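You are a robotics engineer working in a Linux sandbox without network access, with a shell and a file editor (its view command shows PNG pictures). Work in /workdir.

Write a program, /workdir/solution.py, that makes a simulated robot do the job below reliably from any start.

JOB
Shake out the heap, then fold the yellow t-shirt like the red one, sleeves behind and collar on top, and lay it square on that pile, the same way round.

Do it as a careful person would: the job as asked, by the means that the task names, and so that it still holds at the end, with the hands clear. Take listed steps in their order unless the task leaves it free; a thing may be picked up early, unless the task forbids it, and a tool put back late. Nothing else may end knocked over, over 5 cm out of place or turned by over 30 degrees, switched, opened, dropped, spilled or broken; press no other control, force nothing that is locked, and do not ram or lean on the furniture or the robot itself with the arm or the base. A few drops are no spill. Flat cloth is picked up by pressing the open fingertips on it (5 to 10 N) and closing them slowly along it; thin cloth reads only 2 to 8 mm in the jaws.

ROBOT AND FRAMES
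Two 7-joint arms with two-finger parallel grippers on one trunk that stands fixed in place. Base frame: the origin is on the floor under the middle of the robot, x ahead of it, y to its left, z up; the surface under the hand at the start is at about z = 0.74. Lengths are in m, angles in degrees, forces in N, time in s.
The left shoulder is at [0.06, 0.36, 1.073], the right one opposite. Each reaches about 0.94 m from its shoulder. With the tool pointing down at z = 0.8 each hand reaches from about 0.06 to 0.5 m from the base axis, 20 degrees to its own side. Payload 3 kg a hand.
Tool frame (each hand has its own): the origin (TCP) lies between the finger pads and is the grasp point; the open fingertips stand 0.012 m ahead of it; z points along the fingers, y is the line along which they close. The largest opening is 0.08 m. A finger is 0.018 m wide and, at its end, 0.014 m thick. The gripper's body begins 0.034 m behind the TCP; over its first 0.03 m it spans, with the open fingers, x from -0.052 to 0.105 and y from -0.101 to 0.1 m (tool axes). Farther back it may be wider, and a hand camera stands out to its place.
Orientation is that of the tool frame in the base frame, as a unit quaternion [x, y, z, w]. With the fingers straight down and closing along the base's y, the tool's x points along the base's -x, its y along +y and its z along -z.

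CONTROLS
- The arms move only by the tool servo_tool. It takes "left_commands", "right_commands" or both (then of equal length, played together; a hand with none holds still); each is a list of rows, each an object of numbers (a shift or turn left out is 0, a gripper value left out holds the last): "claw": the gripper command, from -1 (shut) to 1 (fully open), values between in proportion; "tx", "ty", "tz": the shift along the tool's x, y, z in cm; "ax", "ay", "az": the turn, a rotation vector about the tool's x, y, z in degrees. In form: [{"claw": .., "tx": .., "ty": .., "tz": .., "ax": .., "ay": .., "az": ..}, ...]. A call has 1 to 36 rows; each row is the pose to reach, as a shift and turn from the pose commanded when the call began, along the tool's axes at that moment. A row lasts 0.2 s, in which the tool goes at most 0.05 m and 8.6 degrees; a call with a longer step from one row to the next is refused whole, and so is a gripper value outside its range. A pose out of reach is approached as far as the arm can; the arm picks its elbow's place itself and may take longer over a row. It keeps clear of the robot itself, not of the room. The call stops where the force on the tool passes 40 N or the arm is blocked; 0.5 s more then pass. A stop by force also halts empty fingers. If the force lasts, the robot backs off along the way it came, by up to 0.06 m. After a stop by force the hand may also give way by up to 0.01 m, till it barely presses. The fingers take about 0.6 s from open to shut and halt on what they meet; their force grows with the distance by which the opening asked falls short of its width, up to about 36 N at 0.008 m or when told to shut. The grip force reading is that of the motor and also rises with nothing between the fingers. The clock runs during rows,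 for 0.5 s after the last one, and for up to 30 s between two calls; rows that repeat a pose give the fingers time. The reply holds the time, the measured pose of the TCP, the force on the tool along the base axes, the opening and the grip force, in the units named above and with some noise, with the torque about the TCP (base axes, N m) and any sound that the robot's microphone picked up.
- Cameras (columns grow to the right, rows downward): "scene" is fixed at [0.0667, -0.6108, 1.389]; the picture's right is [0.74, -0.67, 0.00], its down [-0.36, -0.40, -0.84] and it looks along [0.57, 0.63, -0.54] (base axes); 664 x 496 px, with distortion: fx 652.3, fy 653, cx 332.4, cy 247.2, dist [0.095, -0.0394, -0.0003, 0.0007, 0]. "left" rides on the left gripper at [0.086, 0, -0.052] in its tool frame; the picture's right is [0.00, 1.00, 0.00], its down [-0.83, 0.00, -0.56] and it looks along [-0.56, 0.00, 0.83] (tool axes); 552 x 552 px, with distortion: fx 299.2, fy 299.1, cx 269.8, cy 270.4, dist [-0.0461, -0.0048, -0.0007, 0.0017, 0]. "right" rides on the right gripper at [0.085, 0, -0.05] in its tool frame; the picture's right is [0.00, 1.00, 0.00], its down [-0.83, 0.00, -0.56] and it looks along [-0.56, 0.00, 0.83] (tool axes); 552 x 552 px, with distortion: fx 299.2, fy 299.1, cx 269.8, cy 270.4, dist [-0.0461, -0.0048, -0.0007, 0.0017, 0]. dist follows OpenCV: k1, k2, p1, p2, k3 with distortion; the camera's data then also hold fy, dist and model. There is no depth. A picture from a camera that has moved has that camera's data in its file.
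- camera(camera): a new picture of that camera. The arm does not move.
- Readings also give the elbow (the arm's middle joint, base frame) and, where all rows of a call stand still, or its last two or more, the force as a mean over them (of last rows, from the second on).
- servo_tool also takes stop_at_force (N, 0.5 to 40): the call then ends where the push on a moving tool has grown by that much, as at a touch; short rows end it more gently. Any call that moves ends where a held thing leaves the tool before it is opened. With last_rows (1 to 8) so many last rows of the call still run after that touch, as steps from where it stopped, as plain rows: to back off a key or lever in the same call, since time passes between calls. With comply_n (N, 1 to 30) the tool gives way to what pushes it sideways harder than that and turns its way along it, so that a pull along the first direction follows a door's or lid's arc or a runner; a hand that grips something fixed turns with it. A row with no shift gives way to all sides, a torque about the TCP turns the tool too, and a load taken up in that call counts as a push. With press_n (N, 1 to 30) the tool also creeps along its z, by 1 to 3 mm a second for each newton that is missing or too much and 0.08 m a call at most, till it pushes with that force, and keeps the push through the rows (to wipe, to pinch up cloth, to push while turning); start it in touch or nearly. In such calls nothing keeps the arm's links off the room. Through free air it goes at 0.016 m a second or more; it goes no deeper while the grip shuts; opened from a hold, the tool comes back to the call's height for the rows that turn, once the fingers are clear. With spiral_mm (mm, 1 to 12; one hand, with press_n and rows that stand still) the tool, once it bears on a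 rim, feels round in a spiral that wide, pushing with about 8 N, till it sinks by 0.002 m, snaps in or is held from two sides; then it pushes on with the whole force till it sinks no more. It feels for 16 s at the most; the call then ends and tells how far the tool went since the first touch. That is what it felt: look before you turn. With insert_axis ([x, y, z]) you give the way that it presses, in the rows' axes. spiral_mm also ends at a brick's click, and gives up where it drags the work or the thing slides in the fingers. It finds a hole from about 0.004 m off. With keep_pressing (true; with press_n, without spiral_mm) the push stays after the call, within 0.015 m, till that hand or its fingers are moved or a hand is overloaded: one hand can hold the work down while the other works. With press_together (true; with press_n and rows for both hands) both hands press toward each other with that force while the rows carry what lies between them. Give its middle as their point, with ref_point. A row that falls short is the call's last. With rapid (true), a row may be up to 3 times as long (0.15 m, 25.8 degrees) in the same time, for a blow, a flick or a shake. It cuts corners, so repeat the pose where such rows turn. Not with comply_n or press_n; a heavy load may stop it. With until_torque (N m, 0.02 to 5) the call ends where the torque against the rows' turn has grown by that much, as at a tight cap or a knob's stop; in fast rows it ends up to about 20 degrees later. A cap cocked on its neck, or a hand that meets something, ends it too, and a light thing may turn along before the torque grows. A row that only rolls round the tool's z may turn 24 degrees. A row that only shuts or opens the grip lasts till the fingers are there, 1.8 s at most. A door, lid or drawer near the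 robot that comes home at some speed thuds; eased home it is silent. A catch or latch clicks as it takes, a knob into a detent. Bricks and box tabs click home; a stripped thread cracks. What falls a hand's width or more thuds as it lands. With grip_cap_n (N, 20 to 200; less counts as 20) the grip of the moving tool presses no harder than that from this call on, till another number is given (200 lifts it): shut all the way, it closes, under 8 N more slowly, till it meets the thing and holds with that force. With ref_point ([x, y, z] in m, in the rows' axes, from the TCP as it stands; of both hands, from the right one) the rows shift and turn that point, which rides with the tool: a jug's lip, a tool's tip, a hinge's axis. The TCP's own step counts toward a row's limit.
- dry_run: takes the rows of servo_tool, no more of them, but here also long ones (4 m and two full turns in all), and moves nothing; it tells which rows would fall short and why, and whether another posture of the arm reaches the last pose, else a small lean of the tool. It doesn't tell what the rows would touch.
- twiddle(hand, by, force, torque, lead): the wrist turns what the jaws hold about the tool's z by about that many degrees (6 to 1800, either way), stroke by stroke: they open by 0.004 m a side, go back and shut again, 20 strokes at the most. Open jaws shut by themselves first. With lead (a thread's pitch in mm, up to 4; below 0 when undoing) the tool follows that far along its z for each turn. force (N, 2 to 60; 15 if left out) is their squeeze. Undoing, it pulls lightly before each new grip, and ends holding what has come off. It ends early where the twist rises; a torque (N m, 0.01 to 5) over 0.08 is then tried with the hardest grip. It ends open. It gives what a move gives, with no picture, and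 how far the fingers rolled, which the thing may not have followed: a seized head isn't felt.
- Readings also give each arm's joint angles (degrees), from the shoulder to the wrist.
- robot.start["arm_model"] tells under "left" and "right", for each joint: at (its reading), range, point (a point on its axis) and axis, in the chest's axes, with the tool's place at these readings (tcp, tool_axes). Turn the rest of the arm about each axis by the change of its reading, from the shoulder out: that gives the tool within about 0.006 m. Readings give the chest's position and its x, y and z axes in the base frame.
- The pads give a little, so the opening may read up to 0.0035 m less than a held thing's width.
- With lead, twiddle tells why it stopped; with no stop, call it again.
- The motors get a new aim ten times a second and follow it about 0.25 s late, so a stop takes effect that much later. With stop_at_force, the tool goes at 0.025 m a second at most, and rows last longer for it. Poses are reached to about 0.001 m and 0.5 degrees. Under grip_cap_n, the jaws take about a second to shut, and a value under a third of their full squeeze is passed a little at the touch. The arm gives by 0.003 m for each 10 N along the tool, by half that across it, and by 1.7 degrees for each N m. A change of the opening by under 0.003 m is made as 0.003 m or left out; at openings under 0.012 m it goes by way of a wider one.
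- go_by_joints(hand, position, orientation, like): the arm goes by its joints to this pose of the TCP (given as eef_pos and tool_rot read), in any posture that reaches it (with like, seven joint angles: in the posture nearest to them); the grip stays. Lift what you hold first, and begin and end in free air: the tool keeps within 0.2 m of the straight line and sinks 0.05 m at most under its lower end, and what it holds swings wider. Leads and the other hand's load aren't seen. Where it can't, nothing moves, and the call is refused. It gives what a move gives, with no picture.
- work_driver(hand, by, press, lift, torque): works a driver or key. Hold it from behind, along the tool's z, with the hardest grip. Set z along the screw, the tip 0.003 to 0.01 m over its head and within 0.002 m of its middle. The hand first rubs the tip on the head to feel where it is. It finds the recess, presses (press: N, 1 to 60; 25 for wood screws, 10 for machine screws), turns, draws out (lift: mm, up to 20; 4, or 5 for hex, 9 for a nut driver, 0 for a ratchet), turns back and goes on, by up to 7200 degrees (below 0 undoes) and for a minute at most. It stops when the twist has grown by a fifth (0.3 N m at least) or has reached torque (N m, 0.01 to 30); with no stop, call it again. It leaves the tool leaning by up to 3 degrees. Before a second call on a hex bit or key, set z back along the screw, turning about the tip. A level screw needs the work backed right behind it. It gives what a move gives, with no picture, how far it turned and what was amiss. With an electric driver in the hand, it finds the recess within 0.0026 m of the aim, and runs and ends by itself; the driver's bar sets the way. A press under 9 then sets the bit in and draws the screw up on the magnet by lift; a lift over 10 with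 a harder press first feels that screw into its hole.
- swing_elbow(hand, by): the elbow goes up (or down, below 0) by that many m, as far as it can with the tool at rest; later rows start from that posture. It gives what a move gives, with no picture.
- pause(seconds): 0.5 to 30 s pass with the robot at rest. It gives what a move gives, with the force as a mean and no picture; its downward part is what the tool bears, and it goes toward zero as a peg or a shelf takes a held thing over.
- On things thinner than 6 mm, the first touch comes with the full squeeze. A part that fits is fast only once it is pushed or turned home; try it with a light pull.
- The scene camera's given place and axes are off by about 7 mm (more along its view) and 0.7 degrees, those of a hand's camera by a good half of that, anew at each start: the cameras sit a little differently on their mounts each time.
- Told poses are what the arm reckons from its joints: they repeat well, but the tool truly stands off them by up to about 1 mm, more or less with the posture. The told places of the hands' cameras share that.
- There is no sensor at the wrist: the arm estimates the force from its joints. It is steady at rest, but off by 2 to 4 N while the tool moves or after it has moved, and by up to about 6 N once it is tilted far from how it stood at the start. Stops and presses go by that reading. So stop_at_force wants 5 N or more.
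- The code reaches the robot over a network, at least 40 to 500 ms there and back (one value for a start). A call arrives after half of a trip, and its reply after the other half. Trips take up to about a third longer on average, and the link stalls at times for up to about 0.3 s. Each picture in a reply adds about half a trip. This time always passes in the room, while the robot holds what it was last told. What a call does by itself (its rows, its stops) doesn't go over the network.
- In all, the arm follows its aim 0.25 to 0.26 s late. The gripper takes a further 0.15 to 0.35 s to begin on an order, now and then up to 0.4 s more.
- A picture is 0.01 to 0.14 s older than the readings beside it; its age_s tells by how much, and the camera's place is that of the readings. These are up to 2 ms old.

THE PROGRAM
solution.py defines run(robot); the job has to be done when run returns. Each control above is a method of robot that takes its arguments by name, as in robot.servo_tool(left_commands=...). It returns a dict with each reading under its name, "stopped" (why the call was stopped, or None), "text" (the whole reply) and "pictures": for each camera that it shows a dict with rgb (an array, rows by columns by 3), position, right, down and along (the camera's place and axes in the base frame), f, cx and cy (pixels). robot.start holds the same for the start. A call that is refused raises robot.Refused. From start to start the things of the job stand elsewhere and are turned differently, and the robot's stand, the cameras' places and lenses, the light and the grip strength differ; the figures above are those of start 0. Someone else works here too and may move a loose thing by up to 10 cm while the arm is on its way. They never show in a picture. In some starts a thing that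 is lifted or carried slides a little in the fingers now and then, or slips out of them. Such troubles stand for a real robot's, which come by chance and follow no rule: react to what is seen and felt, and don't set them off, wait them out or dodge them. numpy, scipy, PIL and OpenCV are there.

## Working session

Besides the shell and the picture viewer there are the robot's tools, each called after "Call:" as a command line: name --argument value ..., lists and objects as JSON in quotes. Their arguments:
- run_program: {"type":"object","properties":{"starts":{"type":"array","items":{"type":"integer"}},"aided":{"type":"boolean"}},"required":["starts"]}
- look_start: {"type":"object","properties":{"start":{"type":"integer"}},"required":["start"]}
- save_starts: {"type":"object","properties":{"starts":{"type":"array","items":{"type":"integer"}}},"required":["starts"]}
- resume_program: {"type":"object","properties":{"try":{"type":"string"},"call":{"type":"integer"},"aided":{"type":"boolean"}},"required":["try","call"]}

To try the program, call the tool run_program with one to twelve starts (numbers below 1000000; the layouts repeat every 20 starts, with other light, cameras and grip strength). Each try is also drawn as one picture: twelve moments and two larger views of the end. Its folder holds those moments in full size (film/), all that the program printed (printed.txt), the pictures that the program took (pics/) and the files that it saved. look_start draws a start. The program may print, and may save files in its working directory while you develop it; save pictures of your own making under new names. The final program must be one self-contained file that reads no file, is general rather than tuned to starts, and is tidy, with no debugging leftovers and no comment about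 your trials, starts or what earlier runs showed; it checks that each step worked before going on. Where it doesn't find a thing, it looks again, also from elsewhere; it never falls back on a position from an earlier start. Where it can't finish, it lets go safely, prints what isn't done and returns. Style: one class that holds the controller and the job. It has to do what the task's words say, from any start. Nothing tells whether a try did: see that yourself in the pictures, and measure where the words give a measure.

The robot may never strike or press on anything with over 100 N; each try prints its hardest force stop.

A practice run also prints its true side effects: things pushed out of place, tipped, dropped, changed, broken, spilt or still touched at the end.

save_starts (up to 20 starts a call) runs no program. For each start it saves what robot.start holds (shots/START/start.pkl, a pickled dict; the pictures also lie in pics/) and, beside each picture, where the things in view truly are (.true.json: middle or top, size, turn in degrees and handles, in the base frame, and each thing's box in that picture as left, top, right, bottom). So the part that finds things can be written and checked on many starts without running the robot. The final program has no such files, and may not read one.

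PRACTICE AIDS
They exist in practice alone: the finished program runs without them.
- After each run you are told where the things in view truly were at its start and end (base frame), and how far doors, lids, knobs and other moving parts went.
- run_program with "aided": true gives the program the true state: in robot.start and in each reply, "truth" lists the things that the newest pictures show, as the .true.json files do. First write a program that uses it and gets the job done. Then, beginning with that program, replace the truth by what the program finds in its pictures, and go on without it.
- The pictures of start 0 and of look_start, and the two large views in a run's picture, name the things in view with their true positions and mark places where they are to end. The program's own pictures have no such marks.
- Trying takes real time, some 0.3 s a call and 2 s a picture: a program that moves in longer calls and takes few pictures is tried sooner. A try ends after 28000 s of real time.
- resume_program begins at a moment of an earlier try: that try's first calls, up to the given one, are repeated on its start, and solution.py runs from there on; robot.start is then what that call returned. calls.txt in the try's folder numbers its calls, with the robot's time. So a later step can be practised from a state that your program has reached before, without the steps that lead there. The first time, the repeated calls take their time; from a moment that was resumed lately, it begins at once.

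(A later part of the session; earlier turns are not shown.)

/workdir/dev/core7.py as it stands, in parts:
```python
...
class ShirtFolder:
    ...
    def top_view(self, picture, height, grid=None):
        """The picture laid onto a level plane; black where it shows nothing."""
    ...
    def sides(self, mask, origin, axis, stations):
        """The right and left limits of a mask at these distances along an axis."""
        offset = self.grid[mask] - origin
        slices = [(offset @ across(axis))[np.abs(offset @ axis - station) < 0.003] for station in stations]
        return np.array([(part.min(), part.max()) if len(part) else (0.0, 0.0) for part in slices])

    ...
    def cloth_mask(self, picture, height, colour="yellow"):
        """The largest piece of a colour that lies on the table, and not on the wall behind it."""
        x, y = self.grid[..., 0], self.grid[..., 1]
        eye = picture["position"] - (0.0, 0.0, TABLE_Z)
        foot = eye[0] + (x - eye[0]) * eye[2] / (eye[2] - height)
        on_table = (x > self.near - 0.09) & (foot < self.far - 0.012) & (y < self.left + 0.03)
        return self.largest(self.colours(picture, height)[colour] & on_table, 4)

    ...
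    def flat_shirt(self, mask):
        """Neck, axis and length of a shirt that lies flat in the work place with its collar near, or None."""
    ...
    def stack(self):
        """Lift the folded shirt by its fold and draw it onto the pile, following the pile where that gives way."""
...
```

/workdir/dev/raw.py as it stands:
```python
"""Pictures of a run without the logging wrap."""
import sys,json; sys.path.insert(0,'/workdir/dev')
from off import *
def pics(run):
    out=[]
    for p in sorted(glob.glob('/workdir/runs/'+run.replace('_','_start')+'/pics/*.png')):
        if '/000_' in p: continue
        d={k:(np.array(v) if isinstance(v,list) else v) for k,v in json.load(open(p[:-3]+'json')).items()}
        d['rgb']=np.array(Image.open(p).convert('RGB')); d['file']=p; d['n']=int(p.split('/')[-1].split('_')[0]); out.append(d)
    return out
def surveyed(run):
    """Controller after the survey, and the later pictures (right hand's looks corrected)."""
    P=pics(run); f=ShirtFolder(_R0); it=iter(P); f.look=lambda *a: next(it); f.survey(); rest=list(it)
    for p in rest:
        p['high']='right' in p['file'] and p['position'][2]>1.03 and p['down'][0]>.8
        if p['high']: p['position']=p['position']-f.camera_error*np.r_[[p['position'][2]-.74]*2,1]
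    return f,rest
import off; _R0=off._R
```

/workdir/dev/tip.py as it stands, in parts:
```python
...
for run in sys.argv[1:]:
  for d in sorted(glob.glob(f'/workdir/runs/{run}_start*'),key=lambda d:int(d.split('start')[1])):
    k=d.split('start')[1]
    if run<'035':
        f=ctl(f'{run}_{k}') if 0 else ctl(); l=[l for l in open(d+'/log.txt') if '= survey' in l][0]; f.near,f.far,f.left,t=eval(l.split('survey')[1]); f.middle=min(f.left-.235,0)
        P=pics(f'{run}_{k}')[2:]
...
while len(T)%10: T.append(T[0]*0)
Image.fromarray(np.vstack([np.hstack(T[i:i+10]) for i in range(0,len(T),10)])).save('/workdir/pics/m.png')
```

Call:
run_program --starts '[124,125,126,127,128,129,130,131,132,133,134,137]'

```text
start 124: the program ran to its end; ended at 289 s after 124 calls; force stops 0; side effects: none; picture: runs/047_start124/film.png
truly, at the start (base frame, m): yellow t-shirt middle [0.53, -0.18, 0.772], its own corners (two of the hem, then the upper outer ends) [[0.451, -0.185, 0.741], [0.523, -0.176, 0.741], [0.58, -0.279, 0.741], [0.475, -0.104, 0.741]], the middle of its top edge [0.614, -0.202, 0.745], 20% lying open; folded red t-shirt middle [0.475, -0.555, 0.771], turned -87.0 degrees; folded blue t-shirt middle [0.486, -0.55, 0.75], turned -90.0 degrees
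truly, at the end (base frame, m): yellow t-shirt middle [0.459, -0.551, 0.795], its own corners (two of the hem, then the upper outer ends) [[0.521, -0.539, 0.795], [0.51, -0.568, 0.789], [0.513, -0.558, 0.789], [0.458, -0.484, 0.798]], the middle of its top edge [0.575, -0.542, 0.783], 29% lying open; folded red t-shirt middle [0.472, -0.551, 0.771], turned -88.0 degrees; folded blue t-shirt middle [0.481, -0.549, 0.75], turned -89.0 degrees
Done: the yellow t-shirt lies folded on the pile.

start 125: the program ran to its end; ended at 317 s after 156 calls; force stops 0; side effects: none; picture: runs/047_start125/film.png
truly, at the start (base frame, m): yellow t-shirt middle [0.474, -0.149, 0.772], its own corners (two of the hem, then the upper outer ends) [[0.553, -0.144, 0.741], [0.481, -0.154, 0.741], [0.425, -0.051, 0.741], [0.529, -0.226, 0.741]], the middle of its top edge [0.39, -0.127, 0.745], 20% lying open; folded red t-shirt middle [0.433, -0.584, 0.771], turned -68.0 degrees; folded blue t-shirt middle [0.441, -0.576, 0.75], turned -70.0 degrees; green washing tub middle [0.72, -0.591, 0.782], turned -91.0 degrees
truly, at the end (base frame, m): yellow t-shirt middle [0.42, -0.58, 0.794], its own corners (two of the hem, then the upper outer ends) [[0.474, -0.549, 0.795], [0.482, -0.582, 0.791], [0.466, -0.569, 0.787], [0.478, -0.613, 0.8]], the middle of its top edge [0.525, -0.508, 0.781], 30% lying open; folded red t-shirt middle [0.427, -0.579, 0.771], turned -69.0 degrees; folded blue t-shirt middle [0.434, -0.577, 0.75], turned -70.0 degrees
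Done: the yellow t-shirt lies folded on the pile.

start 126: the program ran to its end; ended at 268 s after 125 calls; force stops 0; side effects: none; picture: runs/047_start126/film.png
truly, at the start (base frame, m): yellow t-shirt middle [0.48, -0.131, 0.772], its own corners (two of the hem, then the upper outer ends) [[0.401, -0.136, 0.741], [0.473, -0.126, 0.741], [0.529, -0.229, 0.741], [0.425, -0.054, 0.741]], the middle of its top edge [0.564, -0.153, 0.745], 20% lying open; folded red t-shirt middle [0.422, -0.449, 0.771], turned -87.0 degrees; folded blue t-shirt middle [0.433, -0.444, 0.75], turned -90.0 degrees
truly, at the end (base frame, m): yellow t-shirt middle [0.397, -0.449, 0.793], its own corners (two of the hem, then the upper outer ends) [[0.464, -0.424, 0.791], [0.456, -0.467, 0.79], [0.44, -0.41, 0.793], [0.429, -0.506, 0.794]], the middle of its top edge [0.518, -0.437, 0.78], 28% lying open; folded red t-shirt middle [0.4, -0.447, 0.771], turned -89.0 degrees; folded blue t-shirt middle [0.409, -0.446, 0.75], turned -90.0 degrees
Done: the yellow t-shirt lies folded on the pile.

start 127: the program ran to its end; ended at 314 s after 153 calls; force stops 0; side effects: none; picture: runs/047_start127/film.png
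truly, at the start (base frame, m): yellow t-shirt middle [0.524, -0.249, 0.772], its own corners (two of the hem, then the upper outer ends) [[0.603, -0.244, 0.741], [0.531, -0.254, 0.741], [0.475, -0.151, 0.741], [0.579, -0.326, 0.741]], the middle of its top edge [0.44, -0.227, 0.745], 20% lying open; folded red t-shirt middle [0.472, -0.563, 0.771], turned -98.0 degrees; folded blue t-shirt middle [0.482, -0.567, 0.75], turned -100.0 degrees
truly, at the end (base frame, m): yellow t-shirt middle [0.461, -0.556, 0.795], its own corners (two of the hem, then the upper outer ends) [[0.507, -0.579, 0.786], [0.523, -0.591, 0.792], [0.504, -0.58, 0.793], [0.517, -0.581, 0.812]], the middle of its top edge [0.574, -0.579, 0.783], 28% lying open; folded red t-shirt middle [0.468, -0.556, 0.771], turned -99.0 degrees; folded blue t-shirt middle [0.476, -0.564, 0.75], turned -100.0 degrees
Done: the yellow t-shirt lies folded on the pile.

start 128: the program ran to its end; ended at 302 s after 154 calls; force stops 0; side effects: none; picture: runs/047_start128/film.png
truly, at the start (base frame, m): yellow t-shirt middle [0.474, -0.199, 0.772], its own corners (two of the hem, then the upper outer ends) [[0.553, -0.194, 0.741], [0.481, -0.204, 0.741], [0.425, -0.101, 0.741], [0.529, -0.276, 0.741]], the middle of its top edge [0.39, -0.177, 0.745], 20% lying open; light switch rocker middle [0.833, 0.05, 1.193], turned to 7.0 degrees (shut -7.0, open 7.0); folded red t-shirt middle [0.414, -0.604, 0.771], turned -79.0 degrees; folded blue t-shirt middle [0.425, -0.592, 0.75], turned -82.0 degrees; green washing tub middle [0.722, -0.561, 0.782], turned -89.0 degrees
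truly, at the end (base frame, m): yellow t-shirt middle [0.4, -0.607, 0.795], its own corners (two of the hem, then the upper outer ends) [[0.467, -0.597, 0.796], [0.459, -0.61, 0.787], [0.424, -0.69, 0.803], [0.439, -0.629, 0.797]], the middle of its top edge [0.519, -0.585, 0.782], 28% lying open; folded red t-shirt middle [0.407, -0.603, 0.771], turned -81.0 degrees; folded blue t-shirt middle [0.416, -0.596, 0.75], turned -82.0 degrees
truly, parts that move: light switch rocker turns from -7 (shut) to 7 (open) degrees: 7 at the start, 7 to 7 on the way, 7 at the end
Done: the yellow t-shirt lies folded on the pile.

start 129: the program ran to its end; ended at 287 s after 133 calls; force stops 1, the hardest at 40 N; side effects: none; picture: runs/047_start129/film.png
truly, at the start (base frame, m): yellow t-shirt middle [0.48, -0.131, 0.772], its own corners (two of the hem, then the upper outer ends) [[0.401, -0.135, 0.741], [0.473, -0.126, 0.741], [0.53, -0.229, 0.741], [0.425, -0.054, 0.741]], the middle of its top edge [0.564, -0.152, 0.745], 20% lying open; folded red t-shirt middle [0.424, -0.566, 0.771], turned -82.0 degrees; folded blue t-shirt middle [0.436, -0.556, 0.75], turned -85.0 degrees; green washing tub middle [0.716, -0.537, 0.782], turned -92.0 degrees
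truly, at the end (base frame, m): yellow t-shirt middle [0.412, -0.558, 0.793], its own corners (two of the hem, then the upper outer ends) [[0.486, -0.524, 0.79], [0.483, -0.574, 0.79], [0.443, -0.531, 0.787], [0.445, -0.598, 0.798]], the middle of its top edge [0.524, -0.533, 0.783], 29% lying open; folded red t-shirt middle [0.419, -0.558, 0.771], turned -84.0 degrees; folded blue t-shirt middle [0.428, -0.554, 0.75], turned -85.0 degrees
Done: the yellow t-shirt lies folded on the pile.

start 130: the program ran to its end; ended at 519 s after 257 calls; force stops 0; side effects: none; picture: runs/047_start130/film.png
truly, at the start (base frame, m): yellow t-shirt middle [0.474, -0.099, 0.772], its own corners (two of the hem, then the upper outer ends) [[0.553, -0.094, 0.741], [0.481, -0.104, 0.741], [0.425, -0.001, 0.741], [0.529, -0.176, 0.741]], the middle of its top edge [0.39, -0.077, 0.745], 20% lying open; folded red t-shirt middle [0.432, -0.51, 0.771], turned -79.0 degrees; folded blue t-shirt middle [0.443, -0.498, 0.75], turned -81.0 degrees; green washing tub middle [0.712, -0.481, 0.782], turned -89.0 degrees
truly, at the end (base frame, m): yellow t-shirt middle [0.423, -0.505, 0.794], its own corners (two of the hem, then the upper outer ends) [[0.479, -0.481, 0.788], [0.486, -0.501, 0.791], [0.444, -0.468, 0.794], [0.48, -0.524, 0.811]], the middle of its top edge [0.545, -0.48, 0.783], 29% lying open; folded red t-shirt middle [0.434, -0.502, 0.771], turned -80.0 degrees; folded blue t-shirt middle [0.443, -0.494, 0.75], turned -80.0 degrees
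Trouble: the fold has not the size of the pile
Done: the yellow t-shirt lies folded on the pile.

start 131: the program ran to its end; ended at 323 s after 154 calls; force stops 0; side effects: none; picture: runs/047_start131/film.png
truly, at the start (base frame, m): yellow t-shirt middle [0.474, -0.149, 0.772], its own corners (two of the hem, then the upper outer ends) [[0.553, -0.144, 0.741], [0.481, -0.154, 0.741], [0.425, -0.051, 0.741], [0.529, -0.226, 0.741]], the middle of its top edge [0.39, -0.127, 0.745], 20% lying open; folded red t-shirt middle [0.428, -0.581, 0.771], turned -76.0 degrees; folded blue t-shirt middle [0.438, -0.569, 0.75], turned -79.0 degrees; green washing tub middle [0.719, -0.58, 0.782], turned -89.0 degrees
truly, at the end (base frame, m): yellow t-shirt middle [0.415, -0.579, 0.793], its own corners (two of the hem, then the upper outer ends) [[0.478, -0.547, 0.79], [0.483, -0.58, 0.789], [0.444, -0.536, 0.797], [0.467, -0.63, 0.795]], the middle of its top edge [0.534, -0.538, 0.783], 29% lying open; folded red t-shirt middle [0.422, -0.575, 0.771], turned -78.0 degrees; folded blue t-shirt middle [0.43, -0.568, 0.75], turned -78.0 degrees
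Done: the yellow t-shirt lies folded on the pile.

start 132: the program ran to its end; ended at 304 s after 152 calls; force stops 0; side effects: none; picture: runs/047_start132/film.png
truly, at the start (base frame, m): yellow t-shirt middle [0.474, -0.149, 0.772], its own corners (two of the hem, then the upper outer ends) [[0.553, -0.144, 0.741], [0.481, -0.154, 0.741], [0.425, -0.051, 0.741], [0.529, -0.226, 0.741]], the middle of its top edge [0.39, -0.127, 0.745], 20% lying open; folded red t-shirt middle [0.448, -0.468, 0.771], turned -93.0 degrees; folded blue t-shirt middle [0.458, -0.468, 0.75], turned -96.0 degrees; green washing tub middle [0.726, -0.511, 0.782], turned -88.0 degrees
truly, at the end (base frame, m): yellow t-shirt middle [0.444, -0.46, 0.795], its own corners (two of the hem, then the upper outer ends) [[0.515, -0.451, 0.787], [0.517, -0.469, 0.793], [0.473, -0.474, 0.789], [0.487, -0.519, 0.799]], the middle of its top edge [0.558, -0.454, 0.783], 26% lying open; folded red t-shirt middle [0.45, -0.462, 0.771], turned -95.0 degrees; folded blue t-shirt middle [0.457, -0.466, 0.75], turned -95.0 degrees
Done: the yellow t-shirt lies folded on the pile.

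start 133: the program ran to its end; ended at 253 s after 124 calls; force stops 0; side effects: none; picture: runs/047_start133/film.png
truly, at the start (base frame, m): yellow t-shirt middle [0.53, -0.081, 0.772], its own corners (two of the hem, then the upper outer ends) [[0.451, -0.086, 0.741], [0.523, -0.076, 0.741], [0.579, -0.179, 0.741], [0.475, -0.004, 0.741]], the middle of its top edge [0.614, -0.103, 0.745], 20% lying open; folded red t-shirt middle [0.464, -0.474, 0.771], turned -96.0 degrees; folded blue t-shirt middle [0.473, -0.477, 0.75], turned -99.0 degrees
truly, at the end (base frame, m): yellow t-shirt middle [0.455, -0.465, 0.794], its own corners (two of the hem, then the upper outer ends) [[0.507, -0.449, 0.79], [0.514, -0.484, 0.791], [0.492, -0.442, 0.797], [0.502, -0.513, 0.795]], the middle of its top edge [0.571, -0.472, 0.78], 29% lying open; folded red t-shirt middle [0.454, -0.465, 0.771], turned -97.0 degrees; folded blue t-shirt middle [0.462, -0.472, 0.75], turned -98.0 degrees; mug middle [0.17, -0.71, 0.847], turned 110.0 degrees
Done: the yellow t-shirt lies folded on the pile.

start 134: the program ran to its end; ended at 557 s after 251 calls; force stops 0; side effects: none; picture: runs/047_start134/film.png
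truly, at the start (base frame, m): yellow t-shirt middle [0.48, -0.131, 0.772], its own corners (two of the hem, then the upper outer ends) [[0.401, -0.135, 0.741], [0.473, -0.126, 0.741], [0.53, -0.229, 0.741], [0.425, -0.054, 0.741]], the middle of its top edge [0.564, -0.152, 0.745], 20% lying open; light switch rocker middle [0.833, 0.1, 1.193], turned to 7.0 degrees (shut -7.0, open 7.0); green washing tub middle [0.719, -0.531, 0.782], turned -89.0 degrees; folded red t-shirt middle [0.412, -0.573, 0.771], turned -99.0 degrees; folded blue t-shirt middle [0.422, -0.576, 0.75], turned -101.0 degrees
truly, at the end (base frame, m): yellow t-shirt middle [0.415, -0.558, 0.794], its own corners (two of the hem, then the upper outer ends) [[0.48, -0.557, 0.789], [0.464, -0.578, 0.791], [0.475, -0.543, 0.794], [0.435, -0.598, 0.801]], the middle of its top edge [0.533, -0.574, 0.782], 29% lying open; folded red t-shirt middle [0.42, -0.557, 0.771], turned -104.0 degrees; folded blue t-shirt middle [0.426, -0.562, 0.75], turned -104.0 degrees
truly, parts that move: light switch rocker turns from -7 (shut) to 7 (open) degrees: 7 at the start, 7 to 7 on the way, 7 at the end
Trouble: the fold has not the size of the pile
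Done: the yellow t-shirt lies folded on the pile.

start 137: the program ran to its end; ended at 250 s after 124 calls; force stops 0; side effects: none; picture: runs/047_start137/film.png
truly, at the start (base frame, m): yellow t-shirt middle [0.58, -0.13, 0.772], its own corners (two of the hem, then the upper outer ends) [[0.501, -0.135, 0.741], [0.573, -0.126, 0.741], [0.63, -0.229, 0.741], [0.525, -0.054, 0.741]], the middle of its top edge [0.664, -0.152, 0.745], 20% lying open; folded red t-shirt middle [0.517, -0.471, 0.771], turned -91.0 degrees; folded blue t-shirt middle [0.527, -0.469, 0.75], turned -93.0 degrees
truly, at the end (base frame, m): yellow t-shirt middle [0.506, -0.463, 0.795], its own corners (two of the hem, then the upper outer ends) [[0.579, -0.448, 0.79], [0.58, -0.462, 0.797], [0.505, -0.539, 0.797], [0.526, -0.494, 0.804]], the middle of its top edge [0.614, -0.465, 0.783], 26% lying open; folded red t-shirt middle [0.514, -0.466, 0.771], turned -92.0 degrees; folded blue t-shirt middle [0.521, -0.468, 0.75], turned -93.0 degrees
Done: the yellow t-shirt lies folded on the pile.
```

```bash
cd /workdir; python dev/prof.py 047; python dev/chk2.py 047
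```

```text
124 0 | L432 174 180 182 188 186 188 184 174 164 | L246 172 188 180 172 158 | L232 188 188 184 180 176
125 1 | L436 172 170 168 174 168 168 176 176 174 | L241 182 184 182 186 177 | L238 179 183 183 182 187
126 0 | L443 172 174 174 176 176 180 180 176 168 | L240 182 180 176 174 162 | L229 180 180 178 178 172
127 1 | L444 176 172 172 172 170 170 158 156 148 | L223 186 182 180 172 162 | L219 183 189 185 181 177
128 1 | L442 174 176 172 170 170 168 168 156 146 | L223 182 186 182 176 162 | L221 174 184 190 180 178
129 0 | L444 190 192 188 190 192 192 192 186 178 | L234 204 199 191 189 183 | L235 193 198 192 196 192
130 1 | L442 176 176 174 174 174 172 170 166 158 | L238 166 187 178 176 166 | L234 180 189 188 192 193
131 1 | L442 172 170 170 172 174 172 170 168 160 | L236 186 184 178 168 166 | L229 181 184 179 177 175
132 1 | L442 176 172 172 172 172 170 166 160 154 | L225 178 178 178 168 176 | L221 173 177 171 169 179
133 0 | L436 178 180 178 180 184 186 182 176 170 | L227 188 190 182 176 168 | L226 182 188 184 184 180
134 0 | L438 188 188 188 190 194 192 192 182 174 | L221 186 198 192 192 186 | L219 193 197 199 201 199
134 0 | L432 184 182 178 176 178 182 174 168 162 | L242 172 178 178 174 170 | L235 165 181 185 187 187
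137 0 | L440 173 175 175 179 183 185 177 169 155 | L232 179 182 176 168 167 | L217 182 183 184 185 181
mean 047 0 | L438 180 182 180 183 185 186 183 176 167 | L234 184 188 182 178 171 | L228 183 188 187 187 184
  sd 047 0 | L4 7 6 5 6 6 4 6 6 7 | L8 10 8 6 8 9 | L7 9 7 6 8 9
mean 047 1 | L442 174 173 171 172 171 170 168 164 157 | L231 180 184 180 174 168 | L227 178 184 183 180 181
  sd 047 1 | L2 2 2 2 1 2 2 5 7 9 | L7 7 3 2 6 6 | L7 4 4 6 7 6
124 139 pile 211x171 | before len 242 wid+ 9 max 19 bump 7 ptp 28 | after len 232 wid+ 14 max 18 bump 3 ptp 10
124    end len 232 wid+ 18 max 22 bump 3 ptp 12
125 173 pile 214x173 | before len 239 wid+ 7 max 11 bump 5 ptp 11 | after len 238 wid+ 10 max 12 bump 1 ptp 4
125    end len 240 wid+ 10 max 13 bump 2 ptp 5
126 138 pile 209x170 | before len 239 wid+ 2 max 10 bump 4 ptp 20 | after len 229 wid+ 8 max 10 bump 1 ptp 8
126    end len 230 wid+ 8 max 10 bump 2 ptp 6
127 169 pile 211x171 | before len 222 wid+ 5 max 13 bump 5 ptp 26 | after len 219 wid+ 11 max 19 bump 4 ptp 14
127    end len 221 wid+ 14 max 19 bump 3 ptp 10
128 169 pile 211x171 | before len 222 wid+ 9 max 13 bump 5 ptp 24 | after len 221 wid+ 11 max 19 bump 7 ptp 14
128    end len 223 wid+ 13 max 19 bump 9 ptp 12
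129 142 pile 216x175 | before len 233 wid+ 14 max 28 bump 8 ptp 20 | after len 235 wid+ 21 max 25 bump 3 ptp 8
129    end len 229 wid+ 22 max 27 bump 3 ptp 10
130 283 pile 210x171 | before len 236 wid+ 5 max 16 bump 7 ptp 22 | after len 234 wid+ 18 max 23 bump 3 ptp 9
130    end len 232 wid+ 21 max 22 bump 2 ptp 5
131 173 pile 211x171 | before len 234 wid+ 3 max 15 bump 7 ptp 22 | after len 229 wid+ 8 max 16 bump 5 ptp 12
131    end len 232 wid+ 11 max 18 bump 4 ptp 12
132 168 pile 209x168 | before len 222 wid+ 6 max 10 bump 3 ptp 14 | after len 221 wid+ 5 max 9 bump 3 ptp 9
132    end len 220 wid+ 6 max 10 bump 2 ptp 10
133 135 pile 211x173 | before len 225 wid+ 3 max 19 bump 9 ptp 26 | after len 226 wid+ 11 max 17 bump 3 ptp 9
133    end len 224 wid+ 11 max 16 bump 4 ptp 8
134 142 pile 210x170 | before len 220 wid+ 22 max 28 bump 4 ptp 14 | after len 219 wid+ 29 max 31 bump 3 ptp 6
134 279 pile 210x170 | before len 240 wid+ 4 max 8 bump 3 ptp 8 | after len 235 wid+ 15 max 19 bump 4 ptp 12
134    end len 230 wid+ 21 max 22 bump 5 ptp 11
137 137 pile 208x170 | before len 230 wid+ 5 max 14 bump 6 ptp 20 | after len 217 wid+ 14 max 15 bump 2 ptp 5
137    end len 217 wid+ 12 max 16 bump 3 ptp 6
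```

View /workdir/pics/e.png

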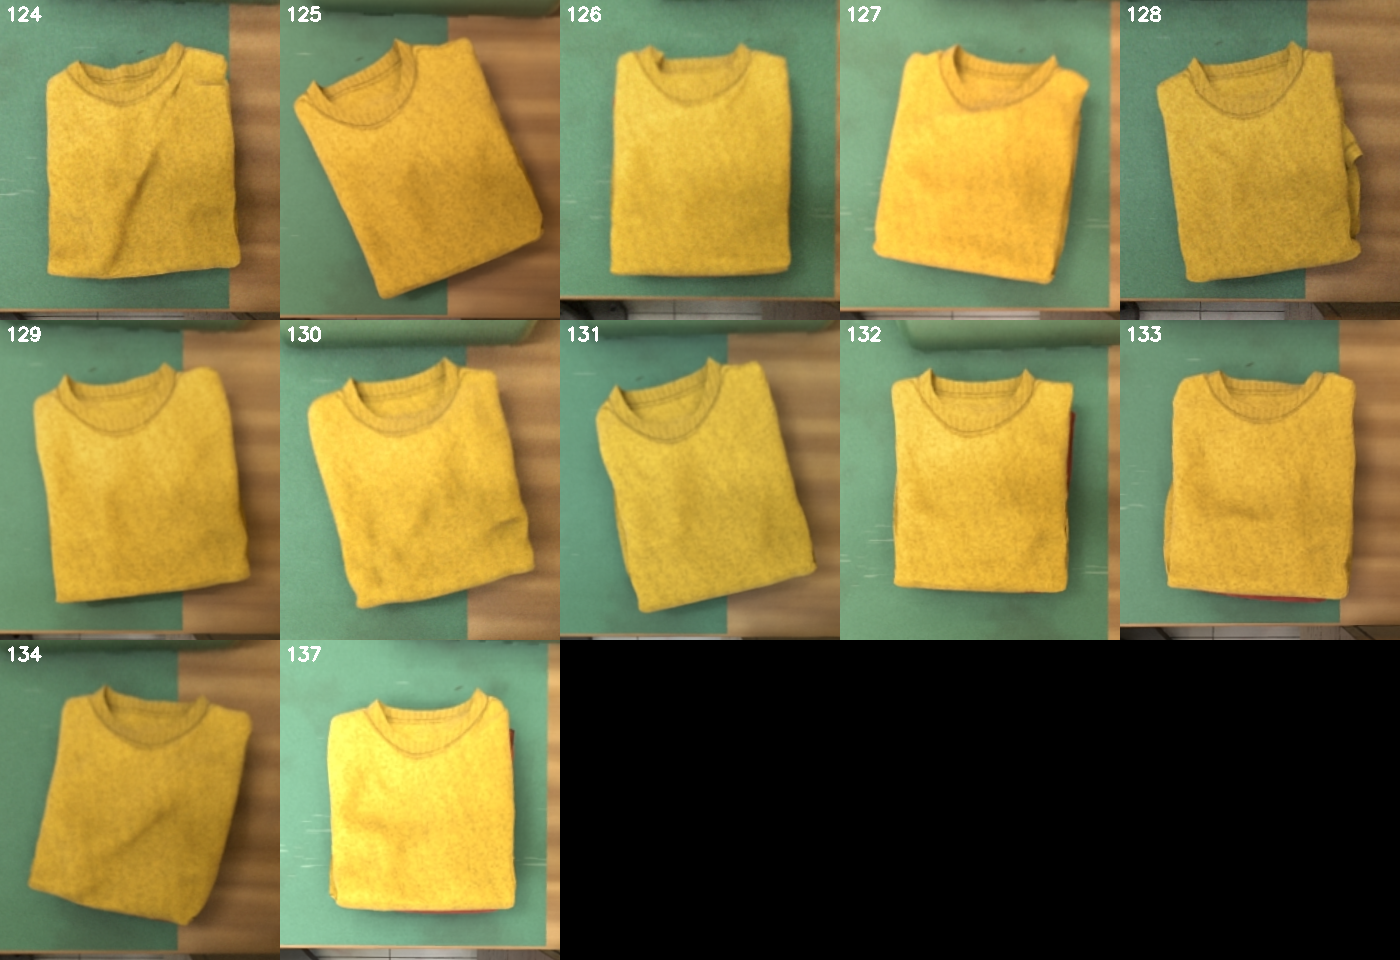

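```bash
cd /workdir; cat > dev/slv.py <<'E'
"""slv.py run... -> sleeve reach against the strip's half width; montage sorted by width"""
import sys; sys.path.insert(0,'/workdir/dev')
from raw import *
R=[]
for run in sys.argv[1:]:
  for d in sorted(glob.glob(f'/workdir/runs/{run}_start*'),key=lambda d:int(d.split('start')[1])):
    k=d.split('start')[1]; f,P=surveyed(f'{run}_{k}'); t=int(int(k)%20 not in (0,1,2,3,4,6,9,13,14,17))
    O=[p for p in P if p['high'] and p['position'][2]>1.28]; M=[f.cloth_mask(p,.005) for p in O]
    for i in range(len(O)-2):
        if min(M[j].sum() for j in (i,i+1,i+2))<3000: continue
        s=f.flat_shirt(M[i])
        if not s or f.flat_shirt(M[i+1]): continue
        w=lambda m,st: np.abs(f.sides(m,s['neck'],s['axis'],st))*1000
        st=w(M[i+2],[.18,.2,.22,.24]).mean(0)
        if st.max()>110 or st.min()<60 or w(M[i+1],[.38]).max()>120: continue
        reach=w(M[i+1],[.135,.145]).max(0); low=w(M[i+1],[.2]).max(0)
        g=np.stack(np.meshgrid(s['neck'][0]+np.arange(.27,-.02,-.002)[:140],s['neck'][1]+np.arange(.25,-.26,-.002)[:250],indexing='ij'),-1)
        im=np.hstack([f.top_view(O[i+1],.008,g),f.top_view(O[i+2],.008,g)[:,65:185]]).clip(0,255).astype('u1')
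        off={'037':(0,7),'042':(0,7),'047':(4,9),'048':(4,9)}.get(run,(4,9))[t]
        cv2.putText(im,f"{k} t{t} {st[1]+off:.0f} {st[0]+off:.0f}",(3,14),0,.5,(255,255,255),1)
        R.append((st.mean()+off,t,k,reach,low,st+off,im))
R.sort(key=lambda r:r[0])
for r in R: print(r[2],r[1],'reach',r[3].round(),'at .2',r[4].round(),'half+off',r[5].round())
T=[r[-1] for r in R]
while len(T)%5: T.append(T[0]*0)
Image.fromarray(np.vstack([np.hstack(T[i:i+5]) for i in range(0,len(T),5)])).save('/workdir/pics/m.png')
E
python dev/slv.py 037 042 047
```

```text
103 0 reach [214. 218.] at .2 [161. 189.] half+off [93. 88.]
113 0 reach [196. 190.] at .2 [140. 144.] half+off [84. 97.]
101 0 reach [202. 232.] at .2 [120. 190.] half+off [93. 89.]
109 0 reach [232. 226.] at .2 [183. 187.] half+off [84. 98.]
130 1 reach [172. 186.] at .2 [134. 136.] half+off [ 80. 103.]
100 0 reach [181. 194.] at .2 [121. 141.] half+off [91. 92.]
104 0 reach [217. 221.] at .2 [175. 177.] half+off [89. 96.]
122 0 reach [225. 225.] at .2 [185. 183.] half+off [91. 95.]
126 0 reach [215. 231.] at .2 [170. 190.] half+off [98. 88.]
105 1 reach [180. 181.] at .2 [145. 149.] half+off [ 81. 106.]
134 0 reach [203. 209.] at .2 [174. 154.] half+off [93. 95.]
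102 0 reach [215. 209.] at .2 [198. 174.] half+off [ 84. 104.]
121 0 reach [177. 153.] at .2 [122. 130.] half+off [ 86. 102.]
106 0 reach [219. 227.] at .2 [174. 186.] half+off [91. 98.]
114 0 reach [222. 230.] at .2 [171. 193.] half+off [95. 94.]
115 1 reach [181. 181.] at .2 [126. 148.] half+off [ 85. 104.]
121 0 reach [221. 221.] at .2 [178. 174.] half+off [ 89. 101.]
116 1 reach [180. 236.] at .2 [123. 191.] half+off [97. 93.]
107 1 reach [219. 219.] at .2 [164. 192.] half+off [91. 99.]
128 1 reach [180. 182.] at .2 [141. 147.] half+off [ 86. 104.]
119 1 reach [221. 180.] at .2 [166. 134.] half+off [93. 97.]
112 1 reach [173. 183.] at .2 [129. 135.] half+off [ 87. 104.]
127 1 reach [174. 188.] at .2 [139. 141.] half+off [ 89. 102.]
125 1 reach [172. 230.] at .2 [126. 208.] half+off [101.  90.]
132 1 reach [180. 214.] at .2 [132. 158.] half+off [95. 96.]
137 0 reach [164. 219.] at .2 [111. 144.] half+off [ 91. 101.]
110 1 reach [167. 193.] at .2 [124. 150.] half+off [95. 97.]
113 0 reach [204. 208.] at .2 [114. 148.] half+off [98. 94.]
123 0 reach [220. 230.] at .2 [166. 188.] half+off [ 93. 100.]
131 1 reach [221. 231.] at .2 [170. 192.] half+off [96. 97.]
111 1 reach [193. 197.] at .2 [141. 157.] half+off [98. 95.]
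133 0 reach [211. 219.] at .2 [174. 174.] half+off [99. 95.]
120 0 reach [219. 223.] at .2 [168. 175.] half+off [ 92. 102.]
130 1 reach [172. 196.] at .2 [122. 152.] half+off [ 90. 105.]
113 0 reach [209. 227.] at .2 [119. 183.] half+off [97. 99.]
124 0 reach [215. 181.] at .2 [153. 127.] half+off [ 96. 103.]
108 1 reach [164. 197.] at .2 [123. 151.] half+off [ 95. 106.]
129 0 reach [225. 231.] at .2 [176. 194.] half+off [ 99. 102.]
134 0 reach [217. 219.] at .2 [182. 174.] half+off [ 98. 104.]
118 1 reach [171. 183.] at .2 [129. 149.] half+off [101. 105.]
```

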